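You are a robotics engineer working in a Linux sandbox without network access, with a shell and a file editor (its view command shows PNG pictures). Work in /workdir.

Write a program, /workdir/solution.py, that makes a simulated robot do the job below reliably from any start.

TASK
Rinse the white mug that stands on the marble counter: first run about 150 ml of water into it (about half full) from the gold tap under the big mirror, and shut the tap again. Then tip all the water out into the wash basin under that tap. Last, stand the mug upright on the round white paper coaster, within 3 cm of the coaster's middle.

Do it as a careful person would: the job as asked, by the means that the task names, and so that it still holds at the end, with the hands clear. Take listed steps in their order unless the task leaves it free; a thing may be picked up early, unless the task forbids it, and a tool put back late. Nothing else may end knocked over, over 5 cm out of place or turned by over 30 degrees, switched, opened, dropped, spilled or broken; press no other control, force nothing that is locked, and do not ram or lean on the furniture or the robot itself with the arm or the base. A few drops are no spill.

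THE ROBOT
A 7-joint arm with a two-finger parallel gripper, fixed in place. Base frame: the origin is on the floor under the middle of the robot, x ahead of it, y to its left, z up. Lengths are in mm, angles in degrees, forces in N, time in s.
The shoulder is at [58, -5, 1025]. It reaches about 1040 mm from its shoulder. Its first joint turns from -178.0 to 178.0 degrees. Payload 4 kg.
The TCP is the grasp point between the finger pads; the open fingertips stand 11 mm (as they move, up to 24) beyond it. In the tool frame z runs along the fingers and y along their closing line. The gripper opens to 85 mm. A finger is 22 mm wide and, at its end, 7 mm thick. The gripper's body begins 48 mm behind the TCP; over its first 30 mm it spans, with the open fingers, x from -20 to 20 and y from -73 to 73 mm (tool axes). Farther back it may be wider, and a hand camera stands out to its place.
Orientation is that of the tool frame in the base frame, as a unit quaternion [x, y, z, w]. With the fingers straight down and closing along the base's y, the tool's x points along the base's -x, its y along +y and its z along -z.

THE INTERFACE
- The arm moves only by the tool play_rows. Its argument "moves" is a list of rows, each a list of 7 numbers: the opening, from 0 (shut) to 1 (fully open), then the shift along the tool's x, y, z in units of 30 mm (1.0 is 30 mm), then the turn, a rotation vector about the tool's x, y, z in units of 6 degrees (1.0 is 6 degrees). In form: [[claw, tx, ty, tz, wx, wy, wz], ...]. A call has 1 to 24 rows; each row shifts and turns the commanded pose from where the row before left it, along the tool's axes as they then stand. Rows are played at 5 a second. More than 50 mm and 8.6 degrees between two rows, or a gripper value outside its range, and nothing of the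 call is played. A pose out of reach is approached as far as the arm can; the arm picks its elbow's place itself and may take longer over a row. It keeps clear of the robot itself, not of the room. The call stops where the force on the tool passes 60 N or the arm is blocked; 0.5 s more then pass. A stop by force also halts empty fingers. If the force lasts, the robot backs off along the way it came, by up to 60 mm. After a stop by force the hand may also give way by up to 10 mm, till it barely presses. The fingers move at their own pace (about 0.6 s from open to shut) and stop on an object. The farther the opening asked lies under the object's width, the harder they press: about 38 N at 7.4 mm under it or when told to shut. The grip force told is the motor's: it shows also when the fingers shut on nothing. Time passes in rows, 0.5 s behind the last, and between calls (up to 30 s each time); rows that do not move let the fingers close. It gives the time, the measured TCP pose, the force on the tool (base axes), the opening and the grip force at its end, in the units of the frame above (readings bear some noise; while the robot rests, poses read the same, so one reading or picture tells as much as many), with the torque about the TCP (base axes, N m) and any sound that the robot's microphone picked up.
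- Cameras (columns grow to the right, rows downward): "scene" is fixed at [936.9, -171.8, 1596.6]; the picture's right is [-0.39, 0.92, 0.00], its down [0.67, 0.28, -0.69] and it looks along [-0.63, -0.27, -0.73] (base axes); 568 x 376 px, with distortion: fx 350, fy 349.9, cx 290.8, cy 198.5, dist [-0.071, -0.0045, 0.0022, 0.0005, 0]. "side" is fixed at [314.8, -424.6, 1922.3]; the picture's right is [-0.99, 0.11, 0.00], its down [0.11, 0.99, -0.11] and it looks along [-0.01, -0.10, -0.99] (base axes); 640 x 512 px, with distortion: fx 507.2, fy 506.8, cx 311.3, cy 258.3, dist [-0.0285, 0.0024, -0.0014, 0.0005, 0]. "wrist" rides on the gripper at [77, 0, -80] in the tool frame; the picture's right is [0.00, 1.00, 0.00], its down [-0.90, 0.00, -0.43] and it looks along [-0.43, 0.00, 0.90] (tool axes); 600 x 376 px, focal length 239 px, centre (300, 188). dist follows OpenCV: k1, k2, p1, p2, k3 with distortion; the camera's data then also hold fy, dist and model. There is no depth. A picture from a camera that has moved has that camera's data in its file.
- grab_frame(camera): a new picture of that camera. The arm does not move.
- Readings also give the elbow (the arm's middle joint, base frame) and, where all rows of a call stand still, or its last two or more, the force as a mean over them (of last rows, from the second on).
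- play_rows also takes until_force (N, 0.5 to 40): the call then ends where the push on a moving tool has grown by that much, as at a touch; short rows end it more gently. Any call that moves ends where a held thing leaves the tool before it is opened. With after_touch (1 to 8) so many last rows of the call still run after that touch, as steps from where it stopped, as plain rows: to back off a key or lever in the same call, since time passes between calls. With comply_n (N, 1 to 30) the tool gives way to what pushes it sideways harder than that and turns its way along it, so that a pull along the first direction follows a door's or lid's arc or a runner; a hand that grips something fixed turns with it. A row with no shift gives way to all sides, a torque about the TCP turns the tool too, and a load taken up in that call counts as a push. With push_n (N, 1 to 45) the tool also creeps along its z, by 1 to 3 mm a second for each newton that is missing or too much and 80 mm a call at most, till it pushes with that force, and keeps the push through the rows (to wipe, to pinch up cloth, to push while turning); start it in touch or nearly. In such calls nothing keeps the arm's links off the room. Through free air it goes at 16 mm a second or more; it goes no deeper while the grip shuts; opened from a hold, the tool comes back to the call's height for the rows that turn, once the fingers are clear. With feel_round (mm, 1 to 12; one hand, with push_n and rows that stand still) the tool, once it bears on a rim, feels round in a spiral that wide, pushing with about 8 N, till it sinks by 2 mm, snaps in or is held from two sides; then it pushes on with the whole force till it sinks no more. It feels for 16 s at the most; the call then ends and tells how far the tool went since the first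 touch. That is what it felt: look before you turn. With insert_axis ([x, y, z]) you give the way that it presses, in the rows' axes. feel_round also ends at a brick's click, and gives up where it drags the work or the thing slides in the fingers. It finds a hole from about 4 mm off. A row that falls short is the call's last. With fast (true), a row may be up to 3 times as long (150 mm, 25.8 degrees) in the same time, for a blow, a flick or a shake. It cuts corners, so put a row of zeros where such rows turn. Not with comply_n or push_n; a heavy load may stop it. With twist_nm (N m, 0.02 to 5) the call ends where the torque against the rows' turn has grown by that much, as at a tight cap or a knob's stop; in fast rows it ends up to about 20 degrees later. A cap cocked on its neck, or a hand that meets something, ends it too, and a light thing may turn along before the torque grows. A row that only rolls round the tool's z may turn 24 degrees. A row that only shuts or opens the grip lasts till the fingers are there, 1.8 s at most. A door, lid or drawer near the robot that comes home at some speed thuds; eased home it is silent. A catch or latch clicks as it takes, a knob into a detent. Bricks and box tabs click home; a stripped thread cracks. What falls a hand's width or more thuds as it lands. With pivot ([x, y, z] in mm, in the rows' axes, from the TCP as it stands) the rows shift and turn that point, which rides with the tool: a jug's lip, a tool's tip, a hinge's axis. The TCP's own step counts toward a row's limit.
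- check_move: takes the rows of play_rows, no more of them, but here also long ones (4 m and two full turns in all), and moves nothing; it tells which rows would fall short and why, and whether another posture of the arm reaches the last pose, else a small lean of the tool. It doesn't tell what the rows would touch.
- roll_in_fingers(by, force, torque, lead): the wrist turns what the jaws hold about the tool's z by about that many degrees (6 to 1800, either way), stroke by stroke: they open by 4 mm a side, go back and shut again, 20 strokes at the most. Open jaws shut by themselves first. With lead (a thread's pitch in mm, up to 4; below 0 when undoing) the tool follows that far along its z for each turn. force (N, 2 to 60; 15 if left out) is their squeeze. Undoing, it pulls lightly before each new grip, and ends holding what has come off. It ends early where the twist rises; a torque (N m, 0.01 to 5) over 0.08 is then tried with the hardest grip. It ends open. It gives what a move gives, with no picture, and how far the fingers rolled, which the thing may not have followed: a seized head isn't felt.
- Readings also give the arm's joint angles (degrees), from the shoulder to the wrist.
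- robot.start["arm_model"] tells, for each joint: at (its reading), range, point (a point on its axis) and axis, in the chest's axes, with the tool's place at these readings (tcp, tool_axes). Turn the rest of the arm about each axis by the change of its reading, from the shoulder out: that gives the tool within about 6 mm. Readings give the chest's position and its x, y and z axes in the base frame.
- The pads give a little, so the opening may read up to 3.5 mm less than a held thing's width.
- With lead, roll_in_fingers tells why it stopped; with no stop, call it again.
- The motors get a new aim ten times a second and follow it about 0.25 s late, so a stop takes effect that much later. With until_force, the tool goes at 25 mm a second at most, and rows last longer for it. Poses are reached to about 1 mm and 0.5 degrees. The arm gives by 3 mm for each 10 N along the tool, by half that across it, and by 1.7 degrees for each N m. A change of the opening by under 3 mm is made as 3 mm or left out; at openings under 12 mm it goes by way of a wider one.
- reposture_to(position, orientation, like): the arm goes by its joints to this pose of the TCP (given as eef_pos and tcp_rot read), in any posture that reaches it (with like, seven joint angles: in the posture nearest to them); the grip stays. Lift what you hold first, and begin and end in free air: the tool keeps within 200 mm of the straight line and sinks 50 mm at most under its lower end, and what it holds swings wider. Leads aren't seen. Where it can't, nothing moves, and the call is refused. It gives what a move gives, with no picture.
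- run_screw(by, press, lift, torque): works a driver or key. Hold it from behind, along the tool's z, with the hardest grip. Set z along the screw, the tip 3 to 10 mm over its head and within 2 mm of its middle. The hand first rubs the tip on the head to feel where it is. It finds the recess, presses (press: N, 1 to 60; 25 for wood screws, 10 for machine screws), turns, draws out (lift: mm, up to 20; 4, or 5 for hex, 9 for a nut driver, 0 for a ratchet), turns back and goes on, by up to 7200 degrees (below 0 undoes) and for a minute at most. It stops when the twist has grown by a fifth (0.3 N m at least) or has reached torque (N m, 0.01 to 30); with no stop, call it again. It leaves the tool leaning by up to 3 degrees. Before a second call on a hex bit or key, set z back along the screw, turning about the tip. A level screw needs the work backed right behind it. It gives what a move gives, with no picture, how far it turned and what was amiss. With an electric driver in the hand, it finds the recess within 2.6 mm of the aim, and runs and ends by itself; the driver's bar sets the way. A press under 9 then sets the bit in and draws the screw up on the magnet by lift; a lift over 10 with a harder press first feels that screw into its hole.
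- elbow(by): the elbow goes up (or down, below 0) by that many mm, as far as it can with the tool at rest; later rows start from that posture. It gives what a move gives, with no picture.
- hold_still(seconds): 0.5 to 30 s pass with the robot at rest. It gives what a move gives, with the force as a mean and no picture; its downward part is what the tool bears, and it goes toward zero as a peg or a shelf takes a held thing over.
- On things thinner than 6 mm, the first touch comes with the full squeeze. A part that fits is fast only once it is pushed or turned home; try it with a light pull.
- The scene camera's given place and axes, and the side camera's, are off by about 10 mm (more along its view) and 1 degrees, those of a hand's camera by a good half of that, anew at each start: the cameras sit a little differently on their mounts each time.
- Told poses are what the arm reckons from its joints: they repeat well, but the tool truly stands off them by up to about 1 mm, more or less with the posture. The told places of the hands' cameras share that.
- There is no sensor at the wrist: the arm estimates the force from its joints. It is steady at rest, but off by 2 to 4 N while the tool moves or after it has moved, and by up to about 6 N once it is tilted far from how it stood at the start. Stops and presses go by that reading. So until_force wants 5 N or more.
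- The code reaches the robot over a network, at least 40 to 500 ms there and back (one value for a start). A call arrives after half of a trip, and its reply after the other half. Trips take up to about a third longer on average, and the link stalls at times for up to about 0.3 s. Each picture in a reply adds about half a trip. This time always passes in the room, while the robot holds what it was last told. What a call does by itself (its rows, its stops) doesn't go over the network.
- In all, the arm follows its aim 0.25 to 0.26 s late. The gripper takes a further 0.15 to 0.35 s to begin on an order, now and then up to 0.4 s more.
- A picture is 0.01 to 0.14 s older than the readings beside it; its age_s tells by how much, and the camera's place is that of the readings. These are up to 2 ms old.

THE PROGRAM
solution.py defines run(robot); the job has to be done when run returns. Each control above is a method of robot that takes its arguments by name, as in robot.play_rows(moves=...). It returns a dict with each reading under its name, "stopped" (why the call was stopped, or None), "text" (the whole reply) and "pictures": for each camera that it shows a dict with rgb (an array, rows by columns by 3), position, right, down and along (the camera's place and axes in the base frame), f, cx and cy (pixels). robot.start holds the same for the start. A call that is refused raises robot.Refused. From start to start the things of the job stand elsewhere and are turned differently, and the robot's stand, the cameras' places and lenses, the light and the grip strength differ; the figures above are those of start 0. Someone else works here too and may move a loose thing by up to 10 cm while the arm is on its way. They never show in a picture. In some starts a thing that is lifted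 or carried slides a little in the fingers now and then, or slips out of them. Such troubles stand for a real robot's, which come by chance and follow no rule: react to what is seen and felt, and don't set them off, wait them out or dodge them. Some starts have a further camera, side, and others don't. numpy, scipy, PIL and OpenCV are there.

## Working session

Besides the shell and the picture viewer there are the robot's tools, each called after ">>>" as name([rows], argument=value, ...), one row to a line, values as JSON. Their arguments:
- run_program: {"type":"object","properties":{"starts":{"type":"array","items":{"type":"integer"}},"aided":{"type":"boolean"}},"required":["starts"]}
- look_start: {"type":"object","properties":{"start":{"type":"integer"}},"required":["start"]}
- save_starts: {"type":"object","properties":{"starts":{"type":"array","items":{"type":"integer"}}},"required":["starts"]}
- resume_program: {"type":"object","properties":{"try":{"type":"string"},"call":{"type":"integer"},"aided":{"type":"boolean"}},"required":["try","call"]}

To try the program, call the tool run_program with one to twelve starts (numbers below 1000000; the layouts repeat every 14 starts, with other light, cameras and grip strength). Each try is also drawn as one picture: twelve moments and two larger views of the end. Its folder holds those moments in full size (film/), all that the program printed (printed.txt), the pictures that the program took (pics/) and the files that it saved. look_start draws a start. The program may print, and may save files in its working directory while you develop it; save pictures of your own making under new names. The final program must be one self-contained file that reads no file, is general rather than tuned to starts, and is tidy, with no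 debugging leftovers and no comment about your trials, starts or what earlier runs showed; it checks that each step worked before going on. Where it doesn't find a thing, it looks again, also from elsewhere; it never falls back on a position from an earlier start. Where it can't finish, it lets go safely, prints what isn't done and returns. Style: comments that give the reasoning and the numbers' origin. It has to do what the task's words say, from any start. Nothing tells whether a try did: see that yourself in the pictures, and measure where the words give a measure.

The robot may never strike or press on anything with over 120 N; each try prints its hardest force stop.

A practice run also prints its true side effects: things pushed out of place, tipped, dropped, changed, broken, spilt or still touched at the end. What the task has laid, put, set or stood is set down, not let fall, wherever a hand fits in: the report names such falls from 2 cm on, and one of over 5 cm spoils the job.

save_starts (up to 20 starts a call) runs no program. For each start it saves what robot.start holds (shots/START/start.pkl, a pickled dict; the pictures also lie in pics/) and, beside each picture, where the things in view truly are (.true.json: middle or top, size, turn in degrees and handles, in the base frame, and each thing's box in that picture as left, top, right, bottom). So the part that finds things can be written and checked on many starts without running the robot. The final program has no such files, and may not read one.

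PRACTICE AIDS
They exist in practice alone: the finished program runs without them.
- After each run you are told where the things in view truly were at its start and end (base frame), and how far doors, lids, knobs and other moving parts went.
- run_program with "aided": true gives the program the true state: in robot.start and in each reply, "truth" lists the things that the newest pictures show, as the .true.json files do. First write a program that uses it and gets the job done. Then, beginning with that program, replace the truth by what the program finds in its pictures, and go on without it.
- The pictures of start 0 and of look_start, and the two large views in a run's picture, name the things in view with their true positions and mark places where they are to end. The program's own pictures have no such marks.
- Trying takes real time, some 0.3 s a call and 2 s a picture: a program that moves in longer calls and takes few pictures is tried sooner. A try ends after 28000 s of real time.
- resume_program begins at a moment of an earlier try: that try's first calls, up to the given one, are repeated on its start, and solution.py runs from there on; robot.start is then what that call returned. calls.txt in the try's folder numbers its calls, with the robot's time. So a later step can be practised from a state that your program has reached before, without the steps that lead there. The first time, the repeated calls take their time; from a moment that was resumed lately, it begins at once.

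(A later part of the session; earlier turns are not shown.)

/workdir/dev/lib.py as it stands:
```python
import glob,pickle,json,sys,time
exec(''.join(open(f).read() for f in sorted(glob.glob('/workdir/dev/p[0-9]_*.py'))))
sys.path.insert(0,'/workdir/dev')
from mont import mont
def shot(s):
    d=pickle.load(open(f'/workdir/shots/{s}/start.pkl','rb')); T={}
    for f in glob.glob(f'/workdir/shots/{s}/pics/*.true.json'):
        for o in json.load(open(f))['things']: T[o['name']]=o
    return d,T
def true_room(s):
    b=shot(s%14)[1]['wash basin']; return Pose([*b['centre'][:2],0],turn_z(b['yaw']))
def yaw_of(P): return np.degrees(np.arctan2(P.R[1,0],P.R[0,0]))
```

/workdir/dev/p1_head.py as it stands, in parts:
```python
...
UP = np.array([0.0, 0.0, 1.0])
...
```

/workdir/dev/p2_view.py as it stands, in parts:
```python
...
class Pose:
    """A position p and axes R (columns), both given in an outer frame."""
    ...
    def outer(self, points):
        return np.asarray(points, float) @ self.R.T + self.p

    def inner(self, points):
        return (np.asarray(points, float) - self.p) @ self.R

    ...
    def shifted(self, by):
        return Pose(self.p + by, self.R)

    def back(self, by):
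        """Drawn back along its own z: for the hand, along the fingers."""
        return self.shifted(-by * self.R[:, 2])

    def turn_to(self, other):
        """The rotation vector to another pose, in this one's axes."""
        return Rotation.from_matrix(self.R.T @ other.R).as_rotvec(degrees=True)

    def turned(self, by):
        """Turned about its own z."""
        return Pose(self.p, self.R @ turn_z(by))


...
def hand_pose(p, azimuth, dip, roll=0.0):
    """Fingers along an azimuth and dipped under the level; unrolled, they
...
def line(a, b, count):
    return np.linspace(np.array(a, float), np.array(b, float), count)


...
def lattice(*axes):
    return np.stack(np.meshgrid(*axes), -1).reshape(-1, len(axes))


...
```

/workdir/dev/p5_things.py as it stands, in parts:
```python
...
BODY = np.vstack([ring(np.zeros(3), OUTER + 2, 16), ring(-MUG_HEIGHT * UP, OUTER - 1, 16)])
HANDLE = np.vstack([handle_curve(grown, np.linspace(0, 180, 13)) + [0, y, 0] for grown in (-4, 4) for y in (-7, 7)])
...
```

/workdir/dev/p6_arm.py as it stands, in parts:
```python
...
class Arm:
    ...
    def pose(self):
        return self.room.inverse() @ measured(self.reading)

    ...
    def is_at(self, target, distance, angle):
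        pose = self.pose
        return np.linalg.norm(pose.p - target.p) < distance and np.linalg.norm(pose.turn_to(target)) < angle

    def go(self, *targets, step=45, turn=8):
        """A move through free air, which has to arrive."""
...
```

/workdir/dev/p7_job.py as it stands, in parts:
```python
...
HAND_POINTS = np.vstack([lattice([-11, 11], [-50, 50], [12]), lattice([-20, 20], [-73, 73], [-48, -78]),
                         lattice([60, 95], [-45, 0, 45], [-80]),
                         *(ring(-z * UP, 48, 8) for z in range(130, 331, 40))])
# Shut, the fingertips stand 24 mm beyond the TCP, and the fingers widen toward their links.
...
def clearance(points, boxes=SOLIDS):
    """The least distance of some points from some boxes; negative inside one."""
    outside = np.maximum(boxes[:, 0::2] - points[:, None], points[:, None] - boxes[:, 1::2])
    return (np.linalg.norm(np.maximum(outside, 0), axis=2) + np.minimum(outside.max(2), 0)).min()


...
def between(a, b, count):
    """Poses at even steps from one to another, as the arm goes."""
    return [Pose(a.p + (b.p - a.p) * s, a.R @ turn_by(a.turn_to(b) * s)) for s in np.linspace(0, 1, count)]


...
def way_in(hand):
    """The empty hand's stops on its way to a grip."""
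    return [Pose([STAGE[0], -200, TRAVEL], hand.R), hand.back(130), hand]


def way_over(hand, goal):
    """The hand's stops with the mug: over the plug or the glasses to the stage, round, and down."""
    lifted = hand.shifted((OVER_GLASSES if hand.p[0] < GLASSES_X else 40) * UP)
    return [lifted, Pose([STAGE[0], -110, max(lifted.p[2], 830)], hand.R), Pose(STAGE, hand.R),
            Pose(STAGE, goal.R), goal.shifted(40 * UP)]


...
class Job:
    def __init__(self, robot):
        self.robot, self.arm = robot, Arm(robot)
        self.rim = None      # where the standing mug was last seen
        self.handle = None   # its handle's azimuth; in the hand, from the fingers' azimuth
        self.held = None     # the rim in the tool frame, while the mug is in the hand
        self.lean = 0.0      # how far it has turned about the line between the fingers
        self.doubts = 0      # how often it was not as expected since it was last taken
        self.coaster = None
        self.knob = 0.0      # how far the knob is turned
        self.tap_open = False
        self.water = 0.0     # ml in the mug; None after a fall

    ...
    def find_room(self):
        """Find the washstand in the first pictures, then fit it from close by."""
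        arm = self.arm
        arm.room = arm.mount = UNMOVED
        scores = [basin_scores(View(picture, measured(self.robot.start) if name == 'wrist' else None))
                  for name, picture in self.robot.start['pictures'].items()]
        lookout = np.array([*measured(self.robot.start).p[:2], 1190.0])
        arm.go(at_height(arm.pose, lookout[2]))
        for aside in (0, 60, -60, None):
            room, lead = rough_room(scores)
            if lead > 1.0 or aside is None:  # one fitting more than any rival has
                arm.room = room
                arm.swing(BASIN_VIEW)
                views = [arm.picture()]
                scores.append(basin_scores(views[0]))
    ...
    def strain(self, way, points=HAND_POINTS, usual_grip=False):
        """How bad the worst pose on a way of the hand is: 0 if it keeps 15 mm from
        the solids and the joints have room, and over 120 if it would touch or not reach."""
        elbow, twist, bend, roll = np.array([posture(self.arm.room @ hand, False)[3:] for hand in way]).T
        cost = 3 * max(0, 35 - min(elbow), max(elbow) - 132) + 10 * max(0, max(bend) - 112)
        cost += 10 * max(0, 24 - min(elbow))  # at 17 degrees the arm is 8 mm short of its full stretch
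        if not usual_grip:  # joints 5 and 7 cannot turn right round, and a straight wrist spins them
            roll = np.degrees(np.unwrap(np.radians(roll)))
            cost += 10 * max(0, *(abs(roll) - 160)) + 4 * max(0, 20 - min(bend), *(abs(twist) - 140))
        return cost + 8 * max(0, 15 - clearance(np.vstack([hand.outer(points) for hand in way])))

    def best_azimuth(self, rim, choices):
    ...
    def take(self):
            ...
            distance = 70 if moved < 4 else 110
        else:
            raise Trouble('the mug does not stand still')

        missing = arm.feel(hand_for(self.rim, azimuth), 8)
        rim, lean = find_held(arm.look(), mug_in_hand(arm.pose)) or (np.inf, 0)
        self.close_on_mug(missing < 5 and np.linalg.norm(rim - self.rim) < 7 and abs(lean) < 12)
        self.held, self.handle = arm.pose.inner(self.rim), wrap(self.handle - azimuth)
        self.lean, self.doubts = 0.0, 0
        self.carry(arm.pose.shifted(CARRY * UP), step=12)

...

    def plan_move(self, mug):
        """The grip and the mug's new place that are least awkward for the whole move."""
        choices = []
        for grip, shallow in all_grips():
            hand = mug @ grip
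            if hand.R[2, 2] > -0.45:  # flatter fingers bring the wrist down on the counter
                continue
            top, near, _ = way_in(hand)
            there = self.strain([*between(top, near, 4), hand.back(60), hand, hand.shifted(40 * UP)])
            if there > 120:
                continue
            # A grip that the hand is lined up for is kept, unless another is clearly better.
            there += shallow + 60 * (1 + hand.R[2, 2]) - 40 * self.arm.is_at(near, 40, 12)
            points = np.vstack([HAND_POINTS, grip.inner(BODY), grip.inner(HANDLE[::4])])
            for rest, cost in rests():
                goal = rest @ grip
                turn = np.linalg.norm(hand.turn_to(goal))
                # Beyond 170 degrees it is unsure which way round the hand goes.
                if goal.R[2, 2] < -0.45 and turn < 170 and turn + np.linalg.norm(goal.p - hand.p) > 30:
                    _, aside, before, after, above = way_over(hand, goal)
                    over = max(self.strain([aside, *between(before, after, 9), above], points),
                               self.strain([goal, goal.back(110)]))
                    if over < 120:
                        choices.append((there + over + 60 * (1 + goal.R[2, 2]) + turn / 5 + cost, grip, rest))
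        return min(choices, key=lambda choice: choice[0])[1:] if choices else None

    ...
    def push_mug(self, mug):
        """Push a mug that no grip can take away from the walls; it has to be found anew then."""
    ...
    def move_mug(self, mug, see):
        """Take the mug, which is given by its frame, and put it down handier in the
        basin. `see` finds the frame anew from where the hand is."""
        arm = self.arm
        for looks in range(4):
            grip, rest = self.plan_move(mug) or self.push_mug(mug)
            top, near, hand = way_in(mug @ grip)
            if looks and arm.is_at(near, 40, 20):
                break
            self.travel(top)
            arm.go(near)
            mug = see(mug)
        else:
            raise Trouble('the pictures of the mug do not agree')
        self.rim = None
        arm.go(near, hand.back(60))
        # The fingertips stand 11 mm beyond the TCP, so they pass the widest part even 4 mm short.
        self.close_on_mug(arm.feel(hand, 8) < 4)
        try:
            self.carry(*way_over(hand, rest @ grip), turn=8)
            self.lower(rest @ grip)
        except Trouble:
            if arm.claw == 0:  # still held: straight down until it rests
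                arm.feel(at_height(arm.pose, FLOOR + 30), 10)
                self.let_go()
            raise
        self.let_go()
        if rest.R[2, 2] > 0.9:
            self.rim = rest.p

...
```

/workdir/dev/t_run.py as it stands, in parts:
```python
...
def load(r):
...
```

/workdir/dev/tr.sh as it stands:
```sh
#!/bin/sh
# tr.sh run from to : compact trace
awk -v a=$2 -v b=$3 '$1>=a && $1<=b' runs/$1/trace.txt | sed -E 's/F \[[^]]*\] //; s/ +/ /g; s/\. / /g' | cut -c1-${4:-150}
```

>>> run_program(starts=[70,71,72,73,74,75,76,77,78,69], aided=true)

```text
start 70: the program ran to its end; ended at 353 s after 160 calls; force stops 0; side effects: none; picture: runs/030_start70/film.png
truly, at the start (base frame, mm): mug middle [517.0, -416.0, 867.0], turned 180.0 degrees; wash basin middle [171.0, -624.0, 601.0], turned -180.0 degrees; right coaster top [676.0, -440.0, 820.0], turned 164.0 degrees
truly, at the end (base frame, mm): mug middle [210.0, -495.0, 727.0], turned 152.0 degrees; wash basin middle [171.0, -624.0, 601.0], turned -180.0 degrees; right coaster top [676.0, -440.0, 820.0], turned 164.0 degrees; basin tap knob middle [60.0, -798.0, 879.0], turned to 0.0 degrees (shut 0.0, open 90.0)
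truly, parts that move: basin tap knob turns from 0 (shut) to 90 (open) degrees: 0 at the start, 0 to 0 on the way, 0 at the end; bamboo box drawer slides from 0 (shut) to 150 (open) mm: 0 at the start, 0 to 0 on the way, 0 at the end; wash basin stopper turns from 0 (shut) to 90 (open) degrees: 90 at the start, 90 to 90 on the way, 90 at the end; top supply drawer slides from 0 (shut) to 360 (open) mm: 0 at the start, 0 to 0 on the way, 0 at the end; top narrow drawer slides from 0 (shut) to 360 (open) mm: 0 at the start, 0 to 0 on the way, 0 at the end
DROP wall
recovered 177.4
DROP fill
recovered 340.1
t 352.8

start 71: the program ran to its end; ended at 579 s after 229 calls; force stops 0; side effects: none; picture: runs/030_start71/film.png
truly, at the start (base frame, mm): mug middle [679.0, 126.0, 867.0], turned -135.0 degrees; wash basin middle [350.0, -462.0, 601.0], turned -135.0 degrees; right coaster top [602.0, -156.0, 820.0], turned -152.0 degrees; paper coaster middle [602.0, -156.0, 820.0], turned -173.0 degrees; polishing cloth middle [787.0, -232.0, 919.0], its own corners [[928.0, -221.0, 921.0], [777.0, -375.0, 921.0], [770.0, -375.0, 918.0], [969.0, -232.0, 918.0]], 54% lying open
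truly, at the end (base frame, mm): mug middle [288.0, -344.0, 727.0], turned -167.0 degrees; wash basin middle [350.0, -462.0, 601.0], turned -135.0 degrees; right coaster top [602.0, -156.0, 820.0], turned -152.0 degrees; basin tap knob middle [394.0, -663.0, 879.0], turned to 0.0 degrees (shut 0.0, open 90.0)
truly, parts that move: basin tap knob turns from 0 (shut) to 90 (open) degrees: 0 at the start, 0 to 0 on the way, 0 at the end; bamboo box drawer slides from 0 (shut) to 150 (open) mm: 0 at the start, 0 to 0 on the way, 0 at the end; wash basin stopper turns from 0 (shut) to 90 (open) degrees: 90 at the start, 90 to 90 on the way, 90 at the end
DROP fill
Trying again, as the mug slipped out of the fingers.
recovered 232.3
DROP pour
Trying again, as the mug slipped out of the fingers.
Trying again, as the mug slipped out of the fingers.
recovered 566.5
t 579.0

start 72: the program ran to its end; ended at 457 s after 171 calls; force stops 0; side effects: mug was dropped, not set down; picture: runs/030_start72/film.png
truly, at the start (base frame, mm): mug middle [515.0, 567.0, 867.0], turned -90.0 degrees; wash basin middle [674.0, 221.0, 601.0], turned -90.0 degrees; right coaster top [595.0, 692.0, 820.0], turned -127.0 degrees
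truly, at the end (base frame, mm): mug middle [550.0, 259.0, 727.0], turned -102.0 degrees; wash basin middle [674.0, 221.0, 601.0], turned -90.0 degrees; right coaster top [595.0, 692.0, 820.0], turned -127.0 degrees; basin tap knob middle [848.0, 110.0, 879.0], turned to 0.0 degrees (shut 0.0, open 90.0)
truly, parts that move: basin tap knob turns from 0 (shut) to 90 (open) degrees: 0 at the start, 0 to 0 on the way, 0 at the end; bamboo box drawer slides from 0 (shut) to 150 (open) mm: 0 at the start, 0 to 0 on the way, 0 at the end; wash basin stopper turns from 0 (shut) to 90 (open) degrees: 90 at the start, 90 to 90 on the way, 90 at the end
DROP edge
recovered 206.8
DROP edge
recovered 439.8
t 456.4

start 73: the program ran to its end; ended at 417 s after 160 calls; force stops 0; side effects: none; picture: runs/030_start73/film.png
truly, at the start (base frame, mm): mug middle [643.0, -325.0, 867.0], turned 180.0 degrees; wash basin middle [271.0, -574.0, 601.0], turned -180.0 degrees; right coaster top [752.0, -493.0, 820.0], turned -22.0 degrees
truly, at the end (base frame, mm): mug middle [308.0, -455.0, 727.0], turned -175.0 degrees; wash basin middle [271.0, -574.0, 601.0], turned -180.0 degrees; right coaster top [752.0, -493.0, 820.0], turned -22.0 degrees; basin tap knob middle [160.0, -748.0, 879.0], turned to 0.0 degrees (shut 0.0, open 90.0)
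truly, parts that move: basin tap knob turns from 0 (shut) to 90 (open) degrees: 0 at the start, 0 to 0 on the way, 0 at the end; bamboo box drawer slides from 0 (shut) to 150 (open) mm: 0 at the start, 0 to 0 on the way, 0 at the end; wash basin stopper turns from 0 (shut) to 90 (open) degrees: 90 at the start, 90 to 90 on the way, 90 at the end
DROP fill
recovered 222.4
DROP wall
recovered 402.3
t 416.9

start 74: the program ran to its end; ended at 441 s after 186 calls; force stops 0; side effects: none; picture: runs/030_start74/film.png
truly, at the start (base frame, mm): mug middle [726.0, -500.0, 867.0], turned 180.0 degrees; wash basin middle [271.0, -674.0, 601.0], turned 180.0 degrees; right coaster top [608.0, -643.0, 820.0], turned 1.0 degrees
truly, at the end (base frame, mm): mug middle [309.0, -550.0, 727.0], turned 166.0 degrees; wash basin middle [271.0, -674.0, 601.0], turned 180.0 degrees; right coaster top [608.0, -643.0, 820.0], turned 1.0 degrees; basin tap knob middle [160.0, -848.0, 879.0], turned to 0.0 degrees (shut 0.0, open 90.0)
truly, parts that move: bamboo box drawer slides from 0 (shut) to 150 (open) mm: 0 at the start, 0 to 0 on the way, 0 at the end; basin tap knob turns from 0 (shut) to 90 (open) degrees: 0 at the start, 0 to 0 on the way, 0 at the end; wash basin stopper turns from 0 (shut) to 90 (open) degrees: 90 at the start, 90 to 90 on the way, 90 at the end
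DROP pour
recovered 160.4
DROP pour
Trying again, as a pose was out of reach.
recovered 427.4
t 440.6

start 75: the program ran to its end; ended at 249 s after 114 calls; force stops 0; side effects: none; picture: runs/030_start75/film.png
truly, at the start (base frame, mm): mug middle [624.0, -493.0, 867.0], turned 180.0 degrees; wash basin middle [221.0, -674.0, 601.0], turned 180.0 degrees; right coaster top [647.0, -593.0, 820.0], turned -163.0 degrees
truly, at the end (base frame, mm): mug middle [262.0, -544.0, 727.0], turned 142.0 degrees; wash basin middle [221.0, -674.0, 601.0], turned 180.0 degrees; right coaster top [647.0, -593.0, 820.0], turned -163.0 degrees; basin tap knob middle [110.0, -848.0, 879.0], turned to 0.0 degrees (shut 0.0, open 90.0)
truly, parts that move: bamboo box drawer slides from 0 (shut) to 150 (open) mm: 0 at the start, 0 to 0 on the way, 0 at the end; basin tap knob turns from 0 (shut) to 90 (open) degrees: 0 at the start, 0 to 0 on the way, 0 at the end; wash basin stopper turns from 0 (shut) to 90 (open) degrees: 90 at the start, 90 to 90 on the way, 90 at the end
DROP fill
Trying again, as the mug was moved.
recovered 147.4
DROP wall
recovered 235.5
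t 248.8

start 76: the program ran to its end; ended at 464 s after 191 calls; force stops 0; side effects: mug was dropped, not set down; mug was let fall 9 cm into its place; picture: runs/030_start76/film.png
truly, at the start (base frame, mm): mug middle [684.0, -480.0, 867.0], turned 180.0 degrees; wash basin middle [221.0, -674.0, 601.0], turned 180.0 degrees; right coaster top [576.0, -648.0, 820.0], turned -88.0 degrees
truly, at the end (base frame, mm): mug middle [258.0, -550.0, 727.0], turned 169.0 degrees; wash basin middle [221.0, -674.0, 601.0], turned 180.0 degrees; right coaster top [576.0, -648.0, 820.0], turned -88.0 degrees; basin tap knob middle [110.0, -848.0, 879.0], turned to 0.0 degrees (shut 0.0, open 90.0)
truly, parts that move: bamboo box drawer slides from 0 (shut) to 150 (open) mm: 0 at the start, 0 to 0 on the way, 0 at the end; basin tap knob turns from 0 (shut) to 90 (open) degrees: 0 at the start, 0 to 0 on the way, 0 at the end; wash basin stopper turns from 0 (shut) to 90 (open) degrees: 90 at the start, 90 to 90 on the way, 90 at the end; right cleaning cupboard door turns from 0 (shut) to 100 (open) degrees: 0 at the start, 0 to 0 on the way, 0 at the end; left cleaning cupboard door turns from 0 (shut) to 100 (open) degrees: 0 at the start, 0 to 0 on the way, 0 at the end
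DROP pour
recovered 147.0
DROP edge
Trying again, as the mug had to be pushed clear.
Trying again, as the mug had to be pushed clear.
recovered 450.8
t 464.2

start 77: the program ran to its end; ended at 427 s after 183 calls; force stops 3, the hardest at 60 N; side effects: mug was dropped, not set down; picture: runs/030_start77/film.png
truly, at the start (base frame, mm): mug middle [840.0, -237.0, 867.0], turned 180.0 degrees; wash basin middle [321.0, -574.0, 601.0], turned 180.0 degrees; right coaster top [754.0, -412.0, 820.0], turned 166.0 degrees
truly, at the end (base frame, mm): mug middle [361.0, -446.0, 727.0], turned 153.0 degrees; wash basin middle [321.0, -574.0, 601.0], turned 180.0 degrees; right coaster top [754.0, -412.0, 820.0], turned 166.0 degrees; basin tap knob middle [210.0, -748.0, 879.0], turned to 0.0 degrees (shut 0.0, open 90.0)
truly, parts that move: bamboo box drawer slides from 0 (shut) to 150 (open) mm: 0 at the start, 0 to 0 on the way, 0 at the end; basin tap knob turns from 0 (shut) to 90 (open) degrees: 0 at the start, 0 to 0 on the way, 0 at the end; wash basin stopper turns from 0 (shut) to 90 (open) degrees: 90 at the start, 90 to 90 on the way, 90 at the end; top supply drawer slides from 0 (shut) to 360 (open) mm: 0 at the start, 0 to 0 on the way, 0 at the end
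DROP wall
recovered 209.7
DROP wall
Trying again, as stopped in row 4: the force on the tool passed its limit at 60 N (the readings are from after the stop); the commanded pose is now the measured one.
Trying again, as stopped in row 4: the force on the tool passed its limit at 60 N (the readings are from after the stop); the commanded pose is now the measured one.
Trying again, as stopped in row 4: the force on the tool passed its limit at 60 N (the readings are from after the stop); the commanded pose is now the measured one.
recovered 413.9
t 427.2

start 78: the program ran to its end; ended at 611 s after 246 calls; force stops 0; side effects: none; picture: runs/030_start78/film.png
truly, at the start (base frame, mm): mug middle [531.0, 231.0, 867.0], turned -90.0 degrees; wash basin middle [574.0, -79.0, 601.0], turned -90.0 degrees; right coaster top [442.0, 464.0, 820.0], turned 22.0 degrees; paper coaster middle [442.0, 464.0, 820.0], turned 2.0 degrees
truly, at the end (base frame, mm): mug middle [450.0, -41.0, 727.0], turned -101.0 degrees; wash basin middle [574.0, -79.0, 601.0], turned -90.0 degrees; right coaster top [442.0, 464.0, 820.0], turned 22.0 degrees; basin tap knob middle [748.0, -190.0, 879.0], turned to 0.0 degrees (shut 0.0, open 90.0)
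truly, parts that move: bamboo box drawer slides from 0 (shut) to 150 (open) mm: 0 at the start, 0 to 0 on the way, 0 at the end; basin tap knob turns from 0 (shut) to 90 (open) degrees: 0 at the start, 0 to 0 on the way, 0 at the end; wash basin stopper turns from 0 (shut) to 90 (open) degrees: 90 at the start, 88.8 to 90 on the way, 88.8 at the end; top supply drawer slides from 0 (shut) to 360 (open) mm: 0 at the start, 0 to 0 on the way, 0 at the end; left cleaning cupboard door turns from 0 (shut) to 100 (open) degrees: 0 at the start, 0 to 0 on the way, 0 at the end
DROP wall
Trying again, as the mug is not where it was.
Trying again, as the mug is not where it was.
recovered 278.2
DROP pour
Trying again, as the mug slipped out of the fingers.
recovered 597.3
t 610.5

start 69: the program ran to its end; ended at 474 s after 204 calls; force stops 0; side effects: mug was dropped, not set down; mug was let fall 12 cm into its place; picture: runs/030_start69/film.png
truly, at the start (base frame, mm): mug middle [643.0, -428.0, 867.0], turned 180.0 degrees; wash basin middle [221.0, -624.0, 601.0], turned 180.0 degrees; right coaster top [628.0, -571.0, 820.0], turned -92.0 degrees
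truly, at the end (base frame, mm): mug middle [260.0, -495.0, 727.0], turned 152.0 degrees; wash basin middle [221.0, -624.0, 601.0], turned 180.0 degrees; right coaster top [628.0, -571.0, 820.0], turned -92.0 degrees; basin tap knob middle [110.0, -798.0, 879.0], turned to 0.0 degrees (shut 0.0, open 90.0)
truly, parts that move: basin tap knob turns from 0 (shut) to 90 (open) degrees: 0 at the start, 0 to 0 on the way, 0 at the end; bamboo box drawer slides from 0 (shut) to 150 (open) mm: 0 at the start, 0 to 0 on the way, 0 at the end; wash basin stopper turns from 0 (shut) to 90 (open) degrees: 90 at the start, 90 to 90 on the way, 90 at the end
DROP wall
Trying again, as the mug had to be pushed clear.
Trying again, as the mug had to be pushed clear.
recovered 317.4
DROP wall
recovered 461.2
t 474.0
```

```bash
cd /workdir; t=$(grep -m1 'passed its limit' runs/030_start77/trace.txt | cut -d' ' -f1); awk -v a=$t '$1>=a-22 && $1<=a+42' runs/030_start77/trace.txt | sed -E 's/ +/ /g' | cut -c1-175; echo; t=$(grep -m1 'out of reach' runs/030_start74/trace.txt | cut -d' ' -f1); sh dev/tr.sh 030_start74 $(python3 -c "print($t-14,$t)") 150 | head -16
```

```text
234.0 repos 0 [ 19.9 -130.6 1100.4] az130 F [0.0, -0.7, 0.1] w 85.2 0.0 q [-68, 8, -2, 95, -9, 51, 20] 
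234.0 TRUE #25 mug [ 44.1 -139.4 758.5] h-93 tilt 89 centre [ 43. -158. 711.] handle [ 48. -207. 687.]
236.8 repos 0 [-110.3 -20.2 1099.6] az115 F [-0.1, -0.8, -0.4] w 85.2 0.0 q [-53, 30, 1, 63, 5, 60, -12] 
236.8 TRUE #26 mug [ 44.1 -139.4 758.5] h-93 tilt 89 centre [ 43. -158. 711.] handle [ 48. -207. 687.]
241.0 repos 0 [-210.1 -170. 1100.1] az80 F [-0.1, -1.1, -0.3] w 85.2 0.2 q [-28, 36, 1, 53, 26, 82, -73] 
241.0 TRUE #27 mug [ 44.1 -139.4 758.5] h-93 tilt 89 centre [ 43. -158. 711.] handle [ 48. -207. 687.]
241.0 find_body #27 [ 97.2 -145.5 735.4] az-4 ERR [ 6.6 -1.1 7. ] axis 10 handle 116
241.0 > stand_up [ 97.2 -145.5 735.4] az-4
241.0 find_handle #27 120.000 True ERR [ 6.6 -1.1 7. ] axis 10 handle 6
241.0 > move_mug [ 97.2 -145.5 735.4] az-4
241.0 > plan_move [ 97.2 -145.5 735.4] az-4
241.0 plan hand [ 74.6 -144. 735.3] az176 dip 56 rest z [0. 0. 1.] x [ 0.9 -0.5 0. ]
248.3 repos 0 [ -54.9 -200.4 1099.9] az176 F [1.1, -0.1, 1.1] w 85.2 0.1 q [-67, 12, 3, 93, -35, 64, -102] 
251.0 play_ 10 [ 147.5 -149.6 842.4] az176 F [0.14, 0.11, 0.47] w 85.2 0.1 q [-97, 36, 2, 112, -51, 49, -45] 
251.0 TRUE #28 mug [ 44.1 -139.4 758.5] h-93 tilt 89 centre [ 43. -158. 711.] handle [ 48. -207. 687.]
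251.0 find_body #28 [ 92.9 -145.2 724.5] az-4 ERR [ 1.5 -0.9 1.8] axis 3 handle 116
251.0 find_handle #28 120.000 True ERR [ 1.5 -0.9 1.8] axis 3 handle 4
251.0 > plan_move [ 92.9 -145.2 724.5] az-4
251.0 plan hand [ 70.4 -143.8 727.2] az176 dip 49 rest z [0. 0. 1.] x [ 0.9 -0.5 0. ]
255.2 play_ 5 [ 140.6 -142.8 805.1] az174 F [1.1, 1.5, -0.1] w 85.2 0.1 q [-98, 42, 0, 113, -58, 44, -37] stopped in row 4: the force on the tool passed its limit at 60 N (the
255.2 ! move_mug stopped in row 4: the force on the tool passed its limit at 60 N (the readings are from after the stop); the commanded pose is now the measured one
255.2 ! stand_up stopped in row 4: the force on the tool passed its limit at 60 N (the readings are from after the stop); the commanded pose is now the measured one
255.2 ! search_mug stopped in row 4: the force on the tool passed its limit at 60 N (the readings are from after the stop); the commanded pose is now the measured one
255.2 > search_mug 
257.6 play_ 9 [ 145.7 -199.8 1099.8] az174 F [1.4, 0.54, 0.32] w 85.2 0.0 q [-93, 8, 10, 99, -38, 80, -73] 
258.9 play_ 3 [ 140.8 -200. 1099.4] az173 F [0.88, -0.43, 0.22] w 85.2 0.1 q [-92, 8, 10, 100, -38, 79, -74] 
267.4 repos 0 [ 189.4 -189.8 1100. ] az140 F [0.2, -1.1, -0.4] w 85.2 0.1 q [-92, -4, 11, 110, -35, 61, 77] 
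267.4 TRUE #29 mug [ 44.1 -139.4 758.5] h-93 tilt 89 centre [ 43. -158. 711.] handle [ 48. -207. 687.]
271.5 repos 0 [ 20.1 -130.2 1099.5] az130 F [-0.6, -0.4, 0.4] w 85.2 0.0 q [-68, 8, -2, 95, -9, 51, 20] 
271.5 TRUE #30 mug [ 44.1 -139.4 758.5] h-93 tilt 89 centre [ 43. -158. 711.] handle [ 48. -207. 687.]
274.2 repos 0 [-110. -19.6 1099.8] az116 F [0.6, -0.4, 0.2] w 85.2 0.0 q [-54, 30, 1, 63, 5, 60, -12] 
274.2 TRUE #31 mug [ 44.1 -139.4 758.5] h-93 tilt 89 centre [ 43. -158. 711.] handle [ 48. -207. 687.]
278.4 repos 0 [-209.8 -169.8 1100.2] az80 F [0.1, -0.4, 0.0] w 85.2 0.0 q [-28, 36, 0, 52, 26, 83, -73] 
278.4 TRUE #32 mug [ 44.1 -139.4 758.5] h-93 tilt 89 centre [ 43. -158. 711.] handle [ 48. -207. 687.]
278.4 find_body #32 [ 97.8 -144.8 736.5] az-3 ERR [ 7.2 -0.9 7.5] axis 11 handle 116
278.4 > stand_up [ 97.8 -144.8 736.5] az-3
278.4 find_handle #32 120.000 True ERR [ 7.2 -0.9 7.5] axis 11 handle 6
278.4 > move_mug [ 97.8 -144.8 736.5] az-3
278.4 > plan_move [ 97.8 -144.8 736.5] az-3
278.4 plan hand [ 75.1 -143.6 736.2] az177 dip 57 rest z [0. 0. 1.] x [ 0.9 -0.5 0. ]
286.8 repos 0 [ -54.8 -199.9 1099.9] az177 F [1.6, 0.3, -0.2] w 85.2 0.0 q [-67, 12, 1, 92, -34, 65, -103] 
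289.4 play_ 10 [ 146. -148.2 844. ] az177 F [-0.43, -0.54, 0.48] w 85.2 0.0 q [-95, 36, 3, 111, -50, 49, -46] 
289.4 TRUE #33 mug [ 44.1 -139.4 758.5] h-93 tilt 89 centre [ 43. -158. 711.] handle [ 48. -207. 687.]
289.4 find_body #33 [ 94.2 -144.9 724.7] az-4 ERR [ 2.9 -0.6 1.8] axis 3 handle 116
289.4 find_handle #33 120.000 True ERR [ 2.9 -0.6 1.8] axis 3 handle 4
289.4 > plan_move [ 94.2 -144.9 724.7] az-4
289.4 plan hand [ 71.8 -143.5 727.3] az176 dip 49 rest z [0. 0. 1.] x [ 0.9 -0.5 0. ]
292.9 play_ 5 [ 138.3 -141.3 800.4] az173 F [2.2, -0.2, -0.1] w 85.2 0.0 q [-98, 42, -2, 113, -56, 41, -40] stopped in row 4: the force on the tool passed its limit at 60 N (t
292.9 ! move_mug stopped in row 4: the force on the tool passed its limit at 60 N (the readings are from after the stop); the commanded pose is now the measured one
292.9 ! stand_up stopped in row 4: the force on the tool passed its limit at 60 N (the readings are from after the stop); the commanded pose is now the measured one
292.9 ! search_mug stopped in row 4: the force on the tool passed its limit at 60 N (the readings are from after the stop); the commanded pose is now the measured one
292.9 > search_mug 
295.4 play_ 9 [ 144.6 -200.2 1101.4] az173 F [0.26, -0.86, 0.84] w 85.2 0.1 q [-93, 7, 8, 99, -37, 79, -75] 
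296.6 play_ 3 [ 138.4 -200.1 1100.4] az174 F [0.37, -1.04, -0.13] w 85.2 0.0 q [-92, 8, 8, 98, -36, 79, -77] 

279.8 play_ 11 [ 0 -123.1 764.8] az108 w 77.2 20.7 q [-53, 54, 29, 82, -32, 47, -68] 
281.7 elbow 0 [ 0.1 -122.9 765 ] az112 w 77.2 20.4 q [-68, 52, 3, 81, -4, 43, -88] 
283.0 play_ 3 [ 0.3 -122.4 764.6] az113 w 77.2 20.2 q [-68, 52, 3, 80, -4, 43, -88] 
284.2 play_ 3 [ 0.2 -122 764.4] az111 w 77.2 20.2 q [-68, 52, 3, 80, -4, 43, -88] 
285.4 hold_ 0 [ 0.3 -122.1 764.3] az111 w 77.2 20.2 q [-68, 52, 3, 80, -4, 43, -88] 
287.9 play_ 6 [ -0.5 -123.4 725.5] az107 w 77.5 20.6 q [-68, 55, 3, 82, -3, 38, -89] stopped in row 5: the force on the tool changed by as much as was
289.1 play_ 1 [ -0.2 -124 725.8] az108 w 85.2 0.1 q [-68, 55, 3, 82, -3, 37, -89] 
291.1 play_ 7 [ 2.7 -134.8 836.1] az107 w 85.2 0.1 q [-66, 44, 4, 82, -4, 49, -88] 
291.1 ! move_mug a pose was out of reach
291.1 ! stand_up a pose was out of reach
291.1 ! search_mug a pose was out of reach
291.1 > search_mug 
```

```bash
cd /workdir/dev && python3 - <<'E'
from t_run import *
room,V=load('030_start77'); v=V[28]; T=v.tool
print('tool x',T.R[:,0].round(2),'z',T.R[:,2].round(2))
hand=Pose([70.4,-143.8,727.2],T.R)
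hand=hand_pose(hand.p,176,49,180 if T.R[2,0]<0 else 0)
for b in range(0,140,10):
    P=hand.back(b).outer(HAND_POINTS); c=[clearance(p[None]) for p in P]; k=np.argmin(c); print(b,hand.back(b).p.round(),round(min(c)),HAND_POINTS[k].round())
E
ls ../runs/030_start77/film | head -20
```

```text
tool x [ 0.83 -0.06 -0.56] z [-0.56  0.04 -0.83]
0 [  70. -144.  727.] 22 [ 20.  73. -78.]
10 [  77. -144.  735.] 19 [  48.   -0. -170.]
20 [  83. -145.  742.] 21 [ 20.  73. -78.]
30 [  90. -145.  750.] 20 [ 20.  73. -78.]
40 [  97. -146.  757.] 16 [ 95. -45. -80.]
50 [ 103. -146.  765.] 10 [ 95. -45. -80.]
60 [ 110. -147.  772.] 3 [ 95. -45. -80.]
70 [ 116. -147.  780.] -3 [ 95. -45. -80.]
80 [ 123. -147.  788.] -10 [ 95. -45. -80.]
90 [ 129. -148.  795.] -16 [ 95. -45. -80.]
100 [ 136. -148.  803.] -19 [ 95. -45. -80.]
110 [ 142. -149.  810.] -12 [ 95. -45. -80.]
120 [ 149. -149.  818.] -4 [ 95. -45. -80.]
130 [ 155. -150.  825.] 3 [ 95. -45. -80.]
00_0s.png
01_29s.png
02_58s.png
03_78s.png
04_100s.png
05_130s.png
06_155s.png
07_205s.png
08_248s.png
09_305s.png
10_383s.png
11_427s.png
```

```bash
cd /workdir && python3 - <<'E'
def rep(f,a,b):
    s=open(f).read(); assert s.count(a)==1,a; open(f,'w').write(s.replace(a,b))
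f='dev/p7_job.py'
rep(f,"                         lattice([60, 95], [-45, 0, 45], [-80]),\n","                         lattice([60, 95], [-45, 0, 45], [-80, -105]),\n")
rep(f,"""        return cost + 8 * max(0, 15 - clearance(np.vstack([hand.outer(points) for hand in way])))
""","""        stops = [hand.outer(points) for hand in way]
        swept = [line(a, b, 2 + int(np.abs(b - a).max() / 10)).reshape(-1, 3) for a, b in zip(stops, stops[1:])]
        return cost + 8 * max(0, 15 - clearance(np.vstack(swept)))
""")
rep(f,'''    def plan_move(self, mug):
        """The grip and the mug's new place that are least awkward for the whole move."""
''','''    def plan_move(self, mug, failed):
        """The grip and the mug's new place that are least awkward for the whole
        move, or None. Poses of the hand like those that have failed come last."""
''')
rep(f,"""            there = self.strain([*between(top, near, 4), hand.back(60), hand, hand.shifted(40 * UP)])
""","""            there = self.strain([*between(top, near, 4), hand, *way_over(hand, hand)[:2]])
""")
rep(f,"""            points = np.vstack([HAND_POINTS, grip.inner(BODY), grip.inner(HANDLE[::4])])
""","""            there += 400 * any(hand.is_near(other, 30, 25) for other in failed)
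            points = np.vstack([HAND_POINTS, grip.inner(BODY), grip.inner(HANDLE[::4])])
""")
rep(f,"""        arm = self.arm
        for looks in range(4):
            grip, rest = self.plan_move(mug) or self.push_mug(mug)
            top, near, hand = way_in(mug @ grip)
""","""        arm, failed = self.arm, list(self.tried)
        for looks in range(4):
            grip, rest = self.plan_move(mug, failed) or self.push_mug(mug)
            top, near, hand = way_in(mug @ grip)
            self.tried.append(hand)
""")
rep(f,"        arm.go(near, hand.back(60))\n","        arm.go(near)\n")
rep(f,"""        self.doubts = 0      # how often it was not as expected since it was last taken
""","""        self.doubts = 0      # how often it was not as expected since it was last taken
        self.tried = []      # the other grips tried on it since then
""")
rep(f,"        self.lean, self.doubts = 0.0, 0\n","        self.lean, self.doubts, self.tried = 0.0, 0, []\n")
rep('dev/p6_arm.py',"""        pose = self.pose
        return np.linalg.norm(pose.p - target.p) < distance and np.linalg.norm(pose.turn_to(target)) < angle
""","""        return self.pose.is_near(target, distance, angle)
""")
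rep('dev/p2_view.py','''    def turned(self, by):
''','''    def is_near(self, other, distance, angle):
        return np.linalg.norm(other.p - self.p) < distance and np.linalg.norm(self.turn_to(other)) < angle

    def turned(self, by):
''')
E
grep -n '^ *3[0-9]\|^ *2[6-9]' runs/029_start9/calls.txt | cut -c1-120; awk '$0 ~ /27[0-9]\.|28[0-9]\./' runs/030_start74/calls.txt | cut -c1-120; sh dev/tr.sh 030_start74 255 282 150
cat > solution.py <<'E'
def run(robot):
    s=robot.start; print(s['eef_pos'],s['joint angles'],s.get('text','')[-400:])
    for m in ([0,0,0,0,0,0,0],[0,0.25,0,-0.16,0,0,0]):
        print(robot.check_move(moves=[m])['text'])
    r=robot.play_rows(moves=[[0,0.25,0,-0.16,0,0,0],[0,0,0,0,0,0,0],[0,0,0,0,0,0,0]]); print(r['text'])
E
```

```text
26:26 63.1 s elbow
27:27 64.6 s play_rows
28:28 69.8 s elbow
29:29 72.0 s play_rows
30:30 73.2 s play_rows
31:31 74.5 s hold_still
32:32 75.4 s elbow
33:33 78.4 s play_rows
34:34 80.5 s play_rows
35:35 83.0 s reposture_to
36:36 84.2 s play_rows
37:37 84.4 s grab_frame
38:38 85.9 s play_rows
39:39 86.0 s grab_frame
111 272.9 s play_rows
112 275.7 s play_rows
113 276.9 s elbow
114 279.8 s play_rows
115 281.7 s elbow
116 283.0 s play_rows
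117 284.2 s play_rows
118 285.4 s hold_still
119 287.9 s play_rows
120 289.1 s play_rows
259.1 repos 0 [ -55.4 -199.7 1100.3] az180 w 85.2 0.1 q [-62, 32, 0, 53, -2, 94, 62] 
261.3 play_ 8 [ -36.5 -131.4 856.4] az180 w 85.2 0.0 q [-66, 47, 0, 70, -3, 62, 68] 
261.3 TRUE #30 mug [ -19.7 -128.6 758.5] h-91 tilt 89 centre [ -20 -148 711.] handle [ -29 -196 687.]
261.3 find_body #30 [ -68.6 -131 720.2] az180 ERR [-1.4 -0.5 -0.4] axis 1 handle 117
261.3 find_handle #30 243.000 True ERR [-1.4 -0.5 -0.4] axis 1 handle 0
261.3 > plan_move [ -68.6 -131 720.2] az180
261.3 plan hand [ -42 -130.7 725.6] az-114 dip 87 rest z [0.9 0.3 0 ] x [-0.3 0.9 -0.4]
265.1 play_ 5 [ -40.2 -127.7 785.5] az-113 w 85.2 0.0 q [-67, 56, 0, 66, -3, 60, 68] 
268.1 play_ 6 [ -41.8 -130.2 725.4] az-113 w 85.2 0.0 q [-67, 61, 0, 68, -3, 54, 68] 
269.9 play_ 1 [ -42 -130.6 725.8] az-116 w 78.7 24.0 q [-67, 60, 0, 68, -3, 53, 68] 
272.9 play_ 12 [ -55.3 -134.4 880.1] az-157 w 77.5 19.8 q [-62, 47, 8, 65, -11, 68, 32] 
275.7 play_ 11 [ -54.9 -135 879.3] az131 w 77.5 19.7 q [-49, 46, 30, 73, -26, 62, -46] 
276.9 elbow 0 [ -55 -135 879.6] az136 w 77.5 20.5 q [-52, 45, 25, 73, -22, 61, -48] 
279.8 play_ 11 [ 0 -123.1 764.8] az108 w 77.2 20.7 q [-53, 54, 29, 82, -32, 47, -68] 
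281.7 elbow 0 [ 0.1 -122.9 765 ] az112 w 77.2 20.4 q [-68, 52, 3, 81, -4, 43, -88] 
```

>>> resume_program(try="029_start9", call=29)

```text
start 9: the program ran to its end; ended at 74 s after 3 calls; force stops 0; side effects: mug is still touched; picture: runs/031_start9/film.png
truly, at the start (base frame, mm): mug middle [672.0, -608.0, 867.0], turned 180.0 degrees; wash basin middle [271.0, -674.0, 601.0], turned 180.0 degrees; right coaster top [658.0, -501.0, 820.0], turned -45.0 degrees; paper coaster middle [658.0, -501.0, 820.0], turned -65.0 degrees
truly, at the end (base frame, mm): mug middle [755.0, -651.0, 892.0], turned 179.0 degrees; wash basin middle [271.0, -674.0, 601.0], turned 180.0 degrees; right coaster top [658.0, -501.0, 820.0], turned -45.0 degrees; bamboo box drawer middle [754.0, -802.0, 853.0], slid to 0.0 (shut 0.0, open 150.0); polishing cloth middle [742.0, -821.0, 919.0], its own corners [[849.0, -913.0, 921.0], [634.0, -914.0, 921.0], [629.0, -910.0, 918.0], [871.0, -949.0, 918.0]], 54% lying open; bamboo box middle [754.0, -840.0, 868.0], turned 180.0 degrees; paper coaster middle [658.0, -501.0, 820.0], turned -65.0 degrees; drinking glass middle [920.0, -451.0, 864.0], turned 180.0 degrees; drinking glass middle [1020.0, -571.0, 864.0], turned 180.0 degrees; bamboo tissue holder middle [833.0, -990.0, 875.0], turned 180.0 degrees; guest soap middle [422.0, -834.0, 835.0], turned -150.0 degrees; soap dish middle [420.0, -825.0, 826.0], turned 162.0 degrees
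truly, parts that move: bamboo box drawer slides from 0 (shut) to 150 (open) mm: 0 at the start, 0 to 0 on the way, 0 at the end; basin tap knob turns from 0 (shut) to 90 (open) degrees: 0 at the start, 0 to 0 on the way, 0 at the end; wash basin stopper turns from 0 (shut) to 90 (open) degrees: 90 at the start, 90 to 90 on the way, 90 at the end; top supply drawer slides from 0 (shut) to 360 (open) mm: 0 at the start, 0 to 0 on the way, 0 at the end
[770.4, -649.5, 929.2] [-42.9, 72.8, 20.2, 27.3, -55.7, 32.1, 44.3]  0.123]
wrist_force: [-3.0, 0.4, -1.4]
mean force: [-2.24, 0.32, -1.12]
torque: [0.32, -0.11, 0.49]
gripper_width: 78.5
finger_force: 30.6
joint angles: [-42.9, 72.8, 20.2, 27.3, -55.7, 32.1, 44.3]
elbow: [351.1, -277.9, 1147.0]
joints allow a turn about the tool's z of: [220.0, -140.0]
chest position: [0.1, 0.1, 1024.7]
chest axes: [[1.0, 0.0, -0.0001], [0.0, 1.0, 0.0001], [0.0001, -0.0001, 1.0]]
every row is in reach
every row is in reach
t: 73.5
eef_pos: [768.9, -648.8, 927.0]
tcp_rot: [0.852, -0.23, 0.454, 0.121]
wrist_force: [-2.0, 0.1, -1.4]
mean force: [-2.42, 0.23, -1.49]
torque: [0.41, -0.07, 0.33]
gripper_width: 78.5
finger_force: 31.0
joint angles: [-42.9, 72.9, 20.8, 26.8, -55.1, 33.0, 43.2]
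elbow: [351.1, -278.9, 1146.0]
joints allow a turn about the tool's z of: [220.0, -140.0]
chest position: [0.1, 0.1, 1024.7]
chest axes: [[1.0, 0.0, -0.0001], [0.0, 1.0, 0.0001], [0.0001, -0.0001, 1.0]]
```

>>> resume_program(try="030_start74", call=116)

```text
start 74: the program ran to its end; ended at 284 s after 3 calls; force stops 0; side effects: mug tipped; mug is still touched; picture: runs/032_start74/film.png
truly, at the start (base frame, mm): mug middle [726.0, -500.0, 867.0], turned 180.0 degrees; wash basin middle [271.0, -674.0, 601.0], turned 180.0 degrees; right coaster top [608.0, -643.0, 820.0], turned 1.0 degrees
truly, at the end (base frame, mm): mug middle [273.0, -567.0, 730.0], turned -99.0 degrees; wash basin middle [271.0, -674.0, 601.0], turned 180.0 degrees; right coaster top [608.0, -643.0, 820.0], turned 1.0 degrees; wash basin stopper middle [275.0, -652.0, 679.0], turned to 90.0 degrees (shut 0.0, open 90.0); soap dish middle [420.0, -825.0, 826.0], turned 162.0 degrees; guest soap middle [422.0, -834.0, 835.0], turned -150.0 degrees; basin tap knob middle [160.0, -848.0, 879.0], turned to 0.0 degrees (shut 0.0, open 90.0); paper coaster middle [608.0, -643.0, 820.0], turned -20.0 degrees
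truly, parts that move: bamboo box drawer slides from 0 (shut) to 150 (open) mm: 0 at the start, 0 to 0 on the way, 0 at the end; basin tap knob turns from 0 (shut) to 90 (open) degrees: 0 at the start, 0 to 0 on the way, 0 at the end; wash basin stopper turns from 0 (shut) to 90 (open) degrees: 90 at the start, 90 to 90 on the way, 90 at the end; top supply drawer slides from 0 (shut) to 360 (open) mm: 0 at the start, 0 to 0 on the way, 0 at the end; left cleaning cupboard door turns from 0 (shut) to 100 (open) degrees: 0 at the start, 0 to 0 on the way, 0 at the end; right cleaning cupboard door turns from 0 (shut) to 100 (open) degrees: 0 at the start, 0 to 0 on the way, 0 at the end
[269.5, -551.5, 764.6] [-67.8, 51.8, 2.9, 80.5, -3.9, 42.9, -87.7] 42, 0.01]
wrist_force: [-2.6, 1.4, 4.0]
mean force: [-2.44, 1.35, 3.99]
torque: [0.05, -0.22, 0.06]
gripper_width: 77.2
finger_force: 20.0
joint angles: [-67.8, 51.8, 2.9, 80.5, -3.9, 42.9, -87.7]
elbow: [180.1, -309.1, 1284.0]
joints allow a turn about the tool's z of: [120.0, -310.0]
chest position: [-0.1, 0.1, 1024.8]
chest axes: [[1.0, 0.0, 0.0001], [0.0, 1.0, -0.0001], [-0.0001, 0.0001, 1.0]]
every row is in reach
every row is in reach
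t: 284.4
eef_pos: [262.5, -552.9, 764.8]
tcp_rot: [-0.174, 0.984, -0.043, 0.007]
wrist_force: [-1.1, -0.9, -4.1]
mean force: [-1.56, -0.77, -3.38]
torque: [0.1, -0.07, 0.01]
gripper_width: 77.2
finger_force: 20.4
joint angles: [-68.2, 51.7, 3.2, 80.9, -3.7, 42.6, -87.3]
elbow: [178.0, -309.0, 1286.0]
joints allow a turn about the tool's z of: [120.0, -310.0]
chest position: [0.0, -0.0, 1024.8]
chest axes: [[1.0, 0.0, 0.0], [0.0, 1.0, 0.0], [0.0, 0.0, 1.0]]
```

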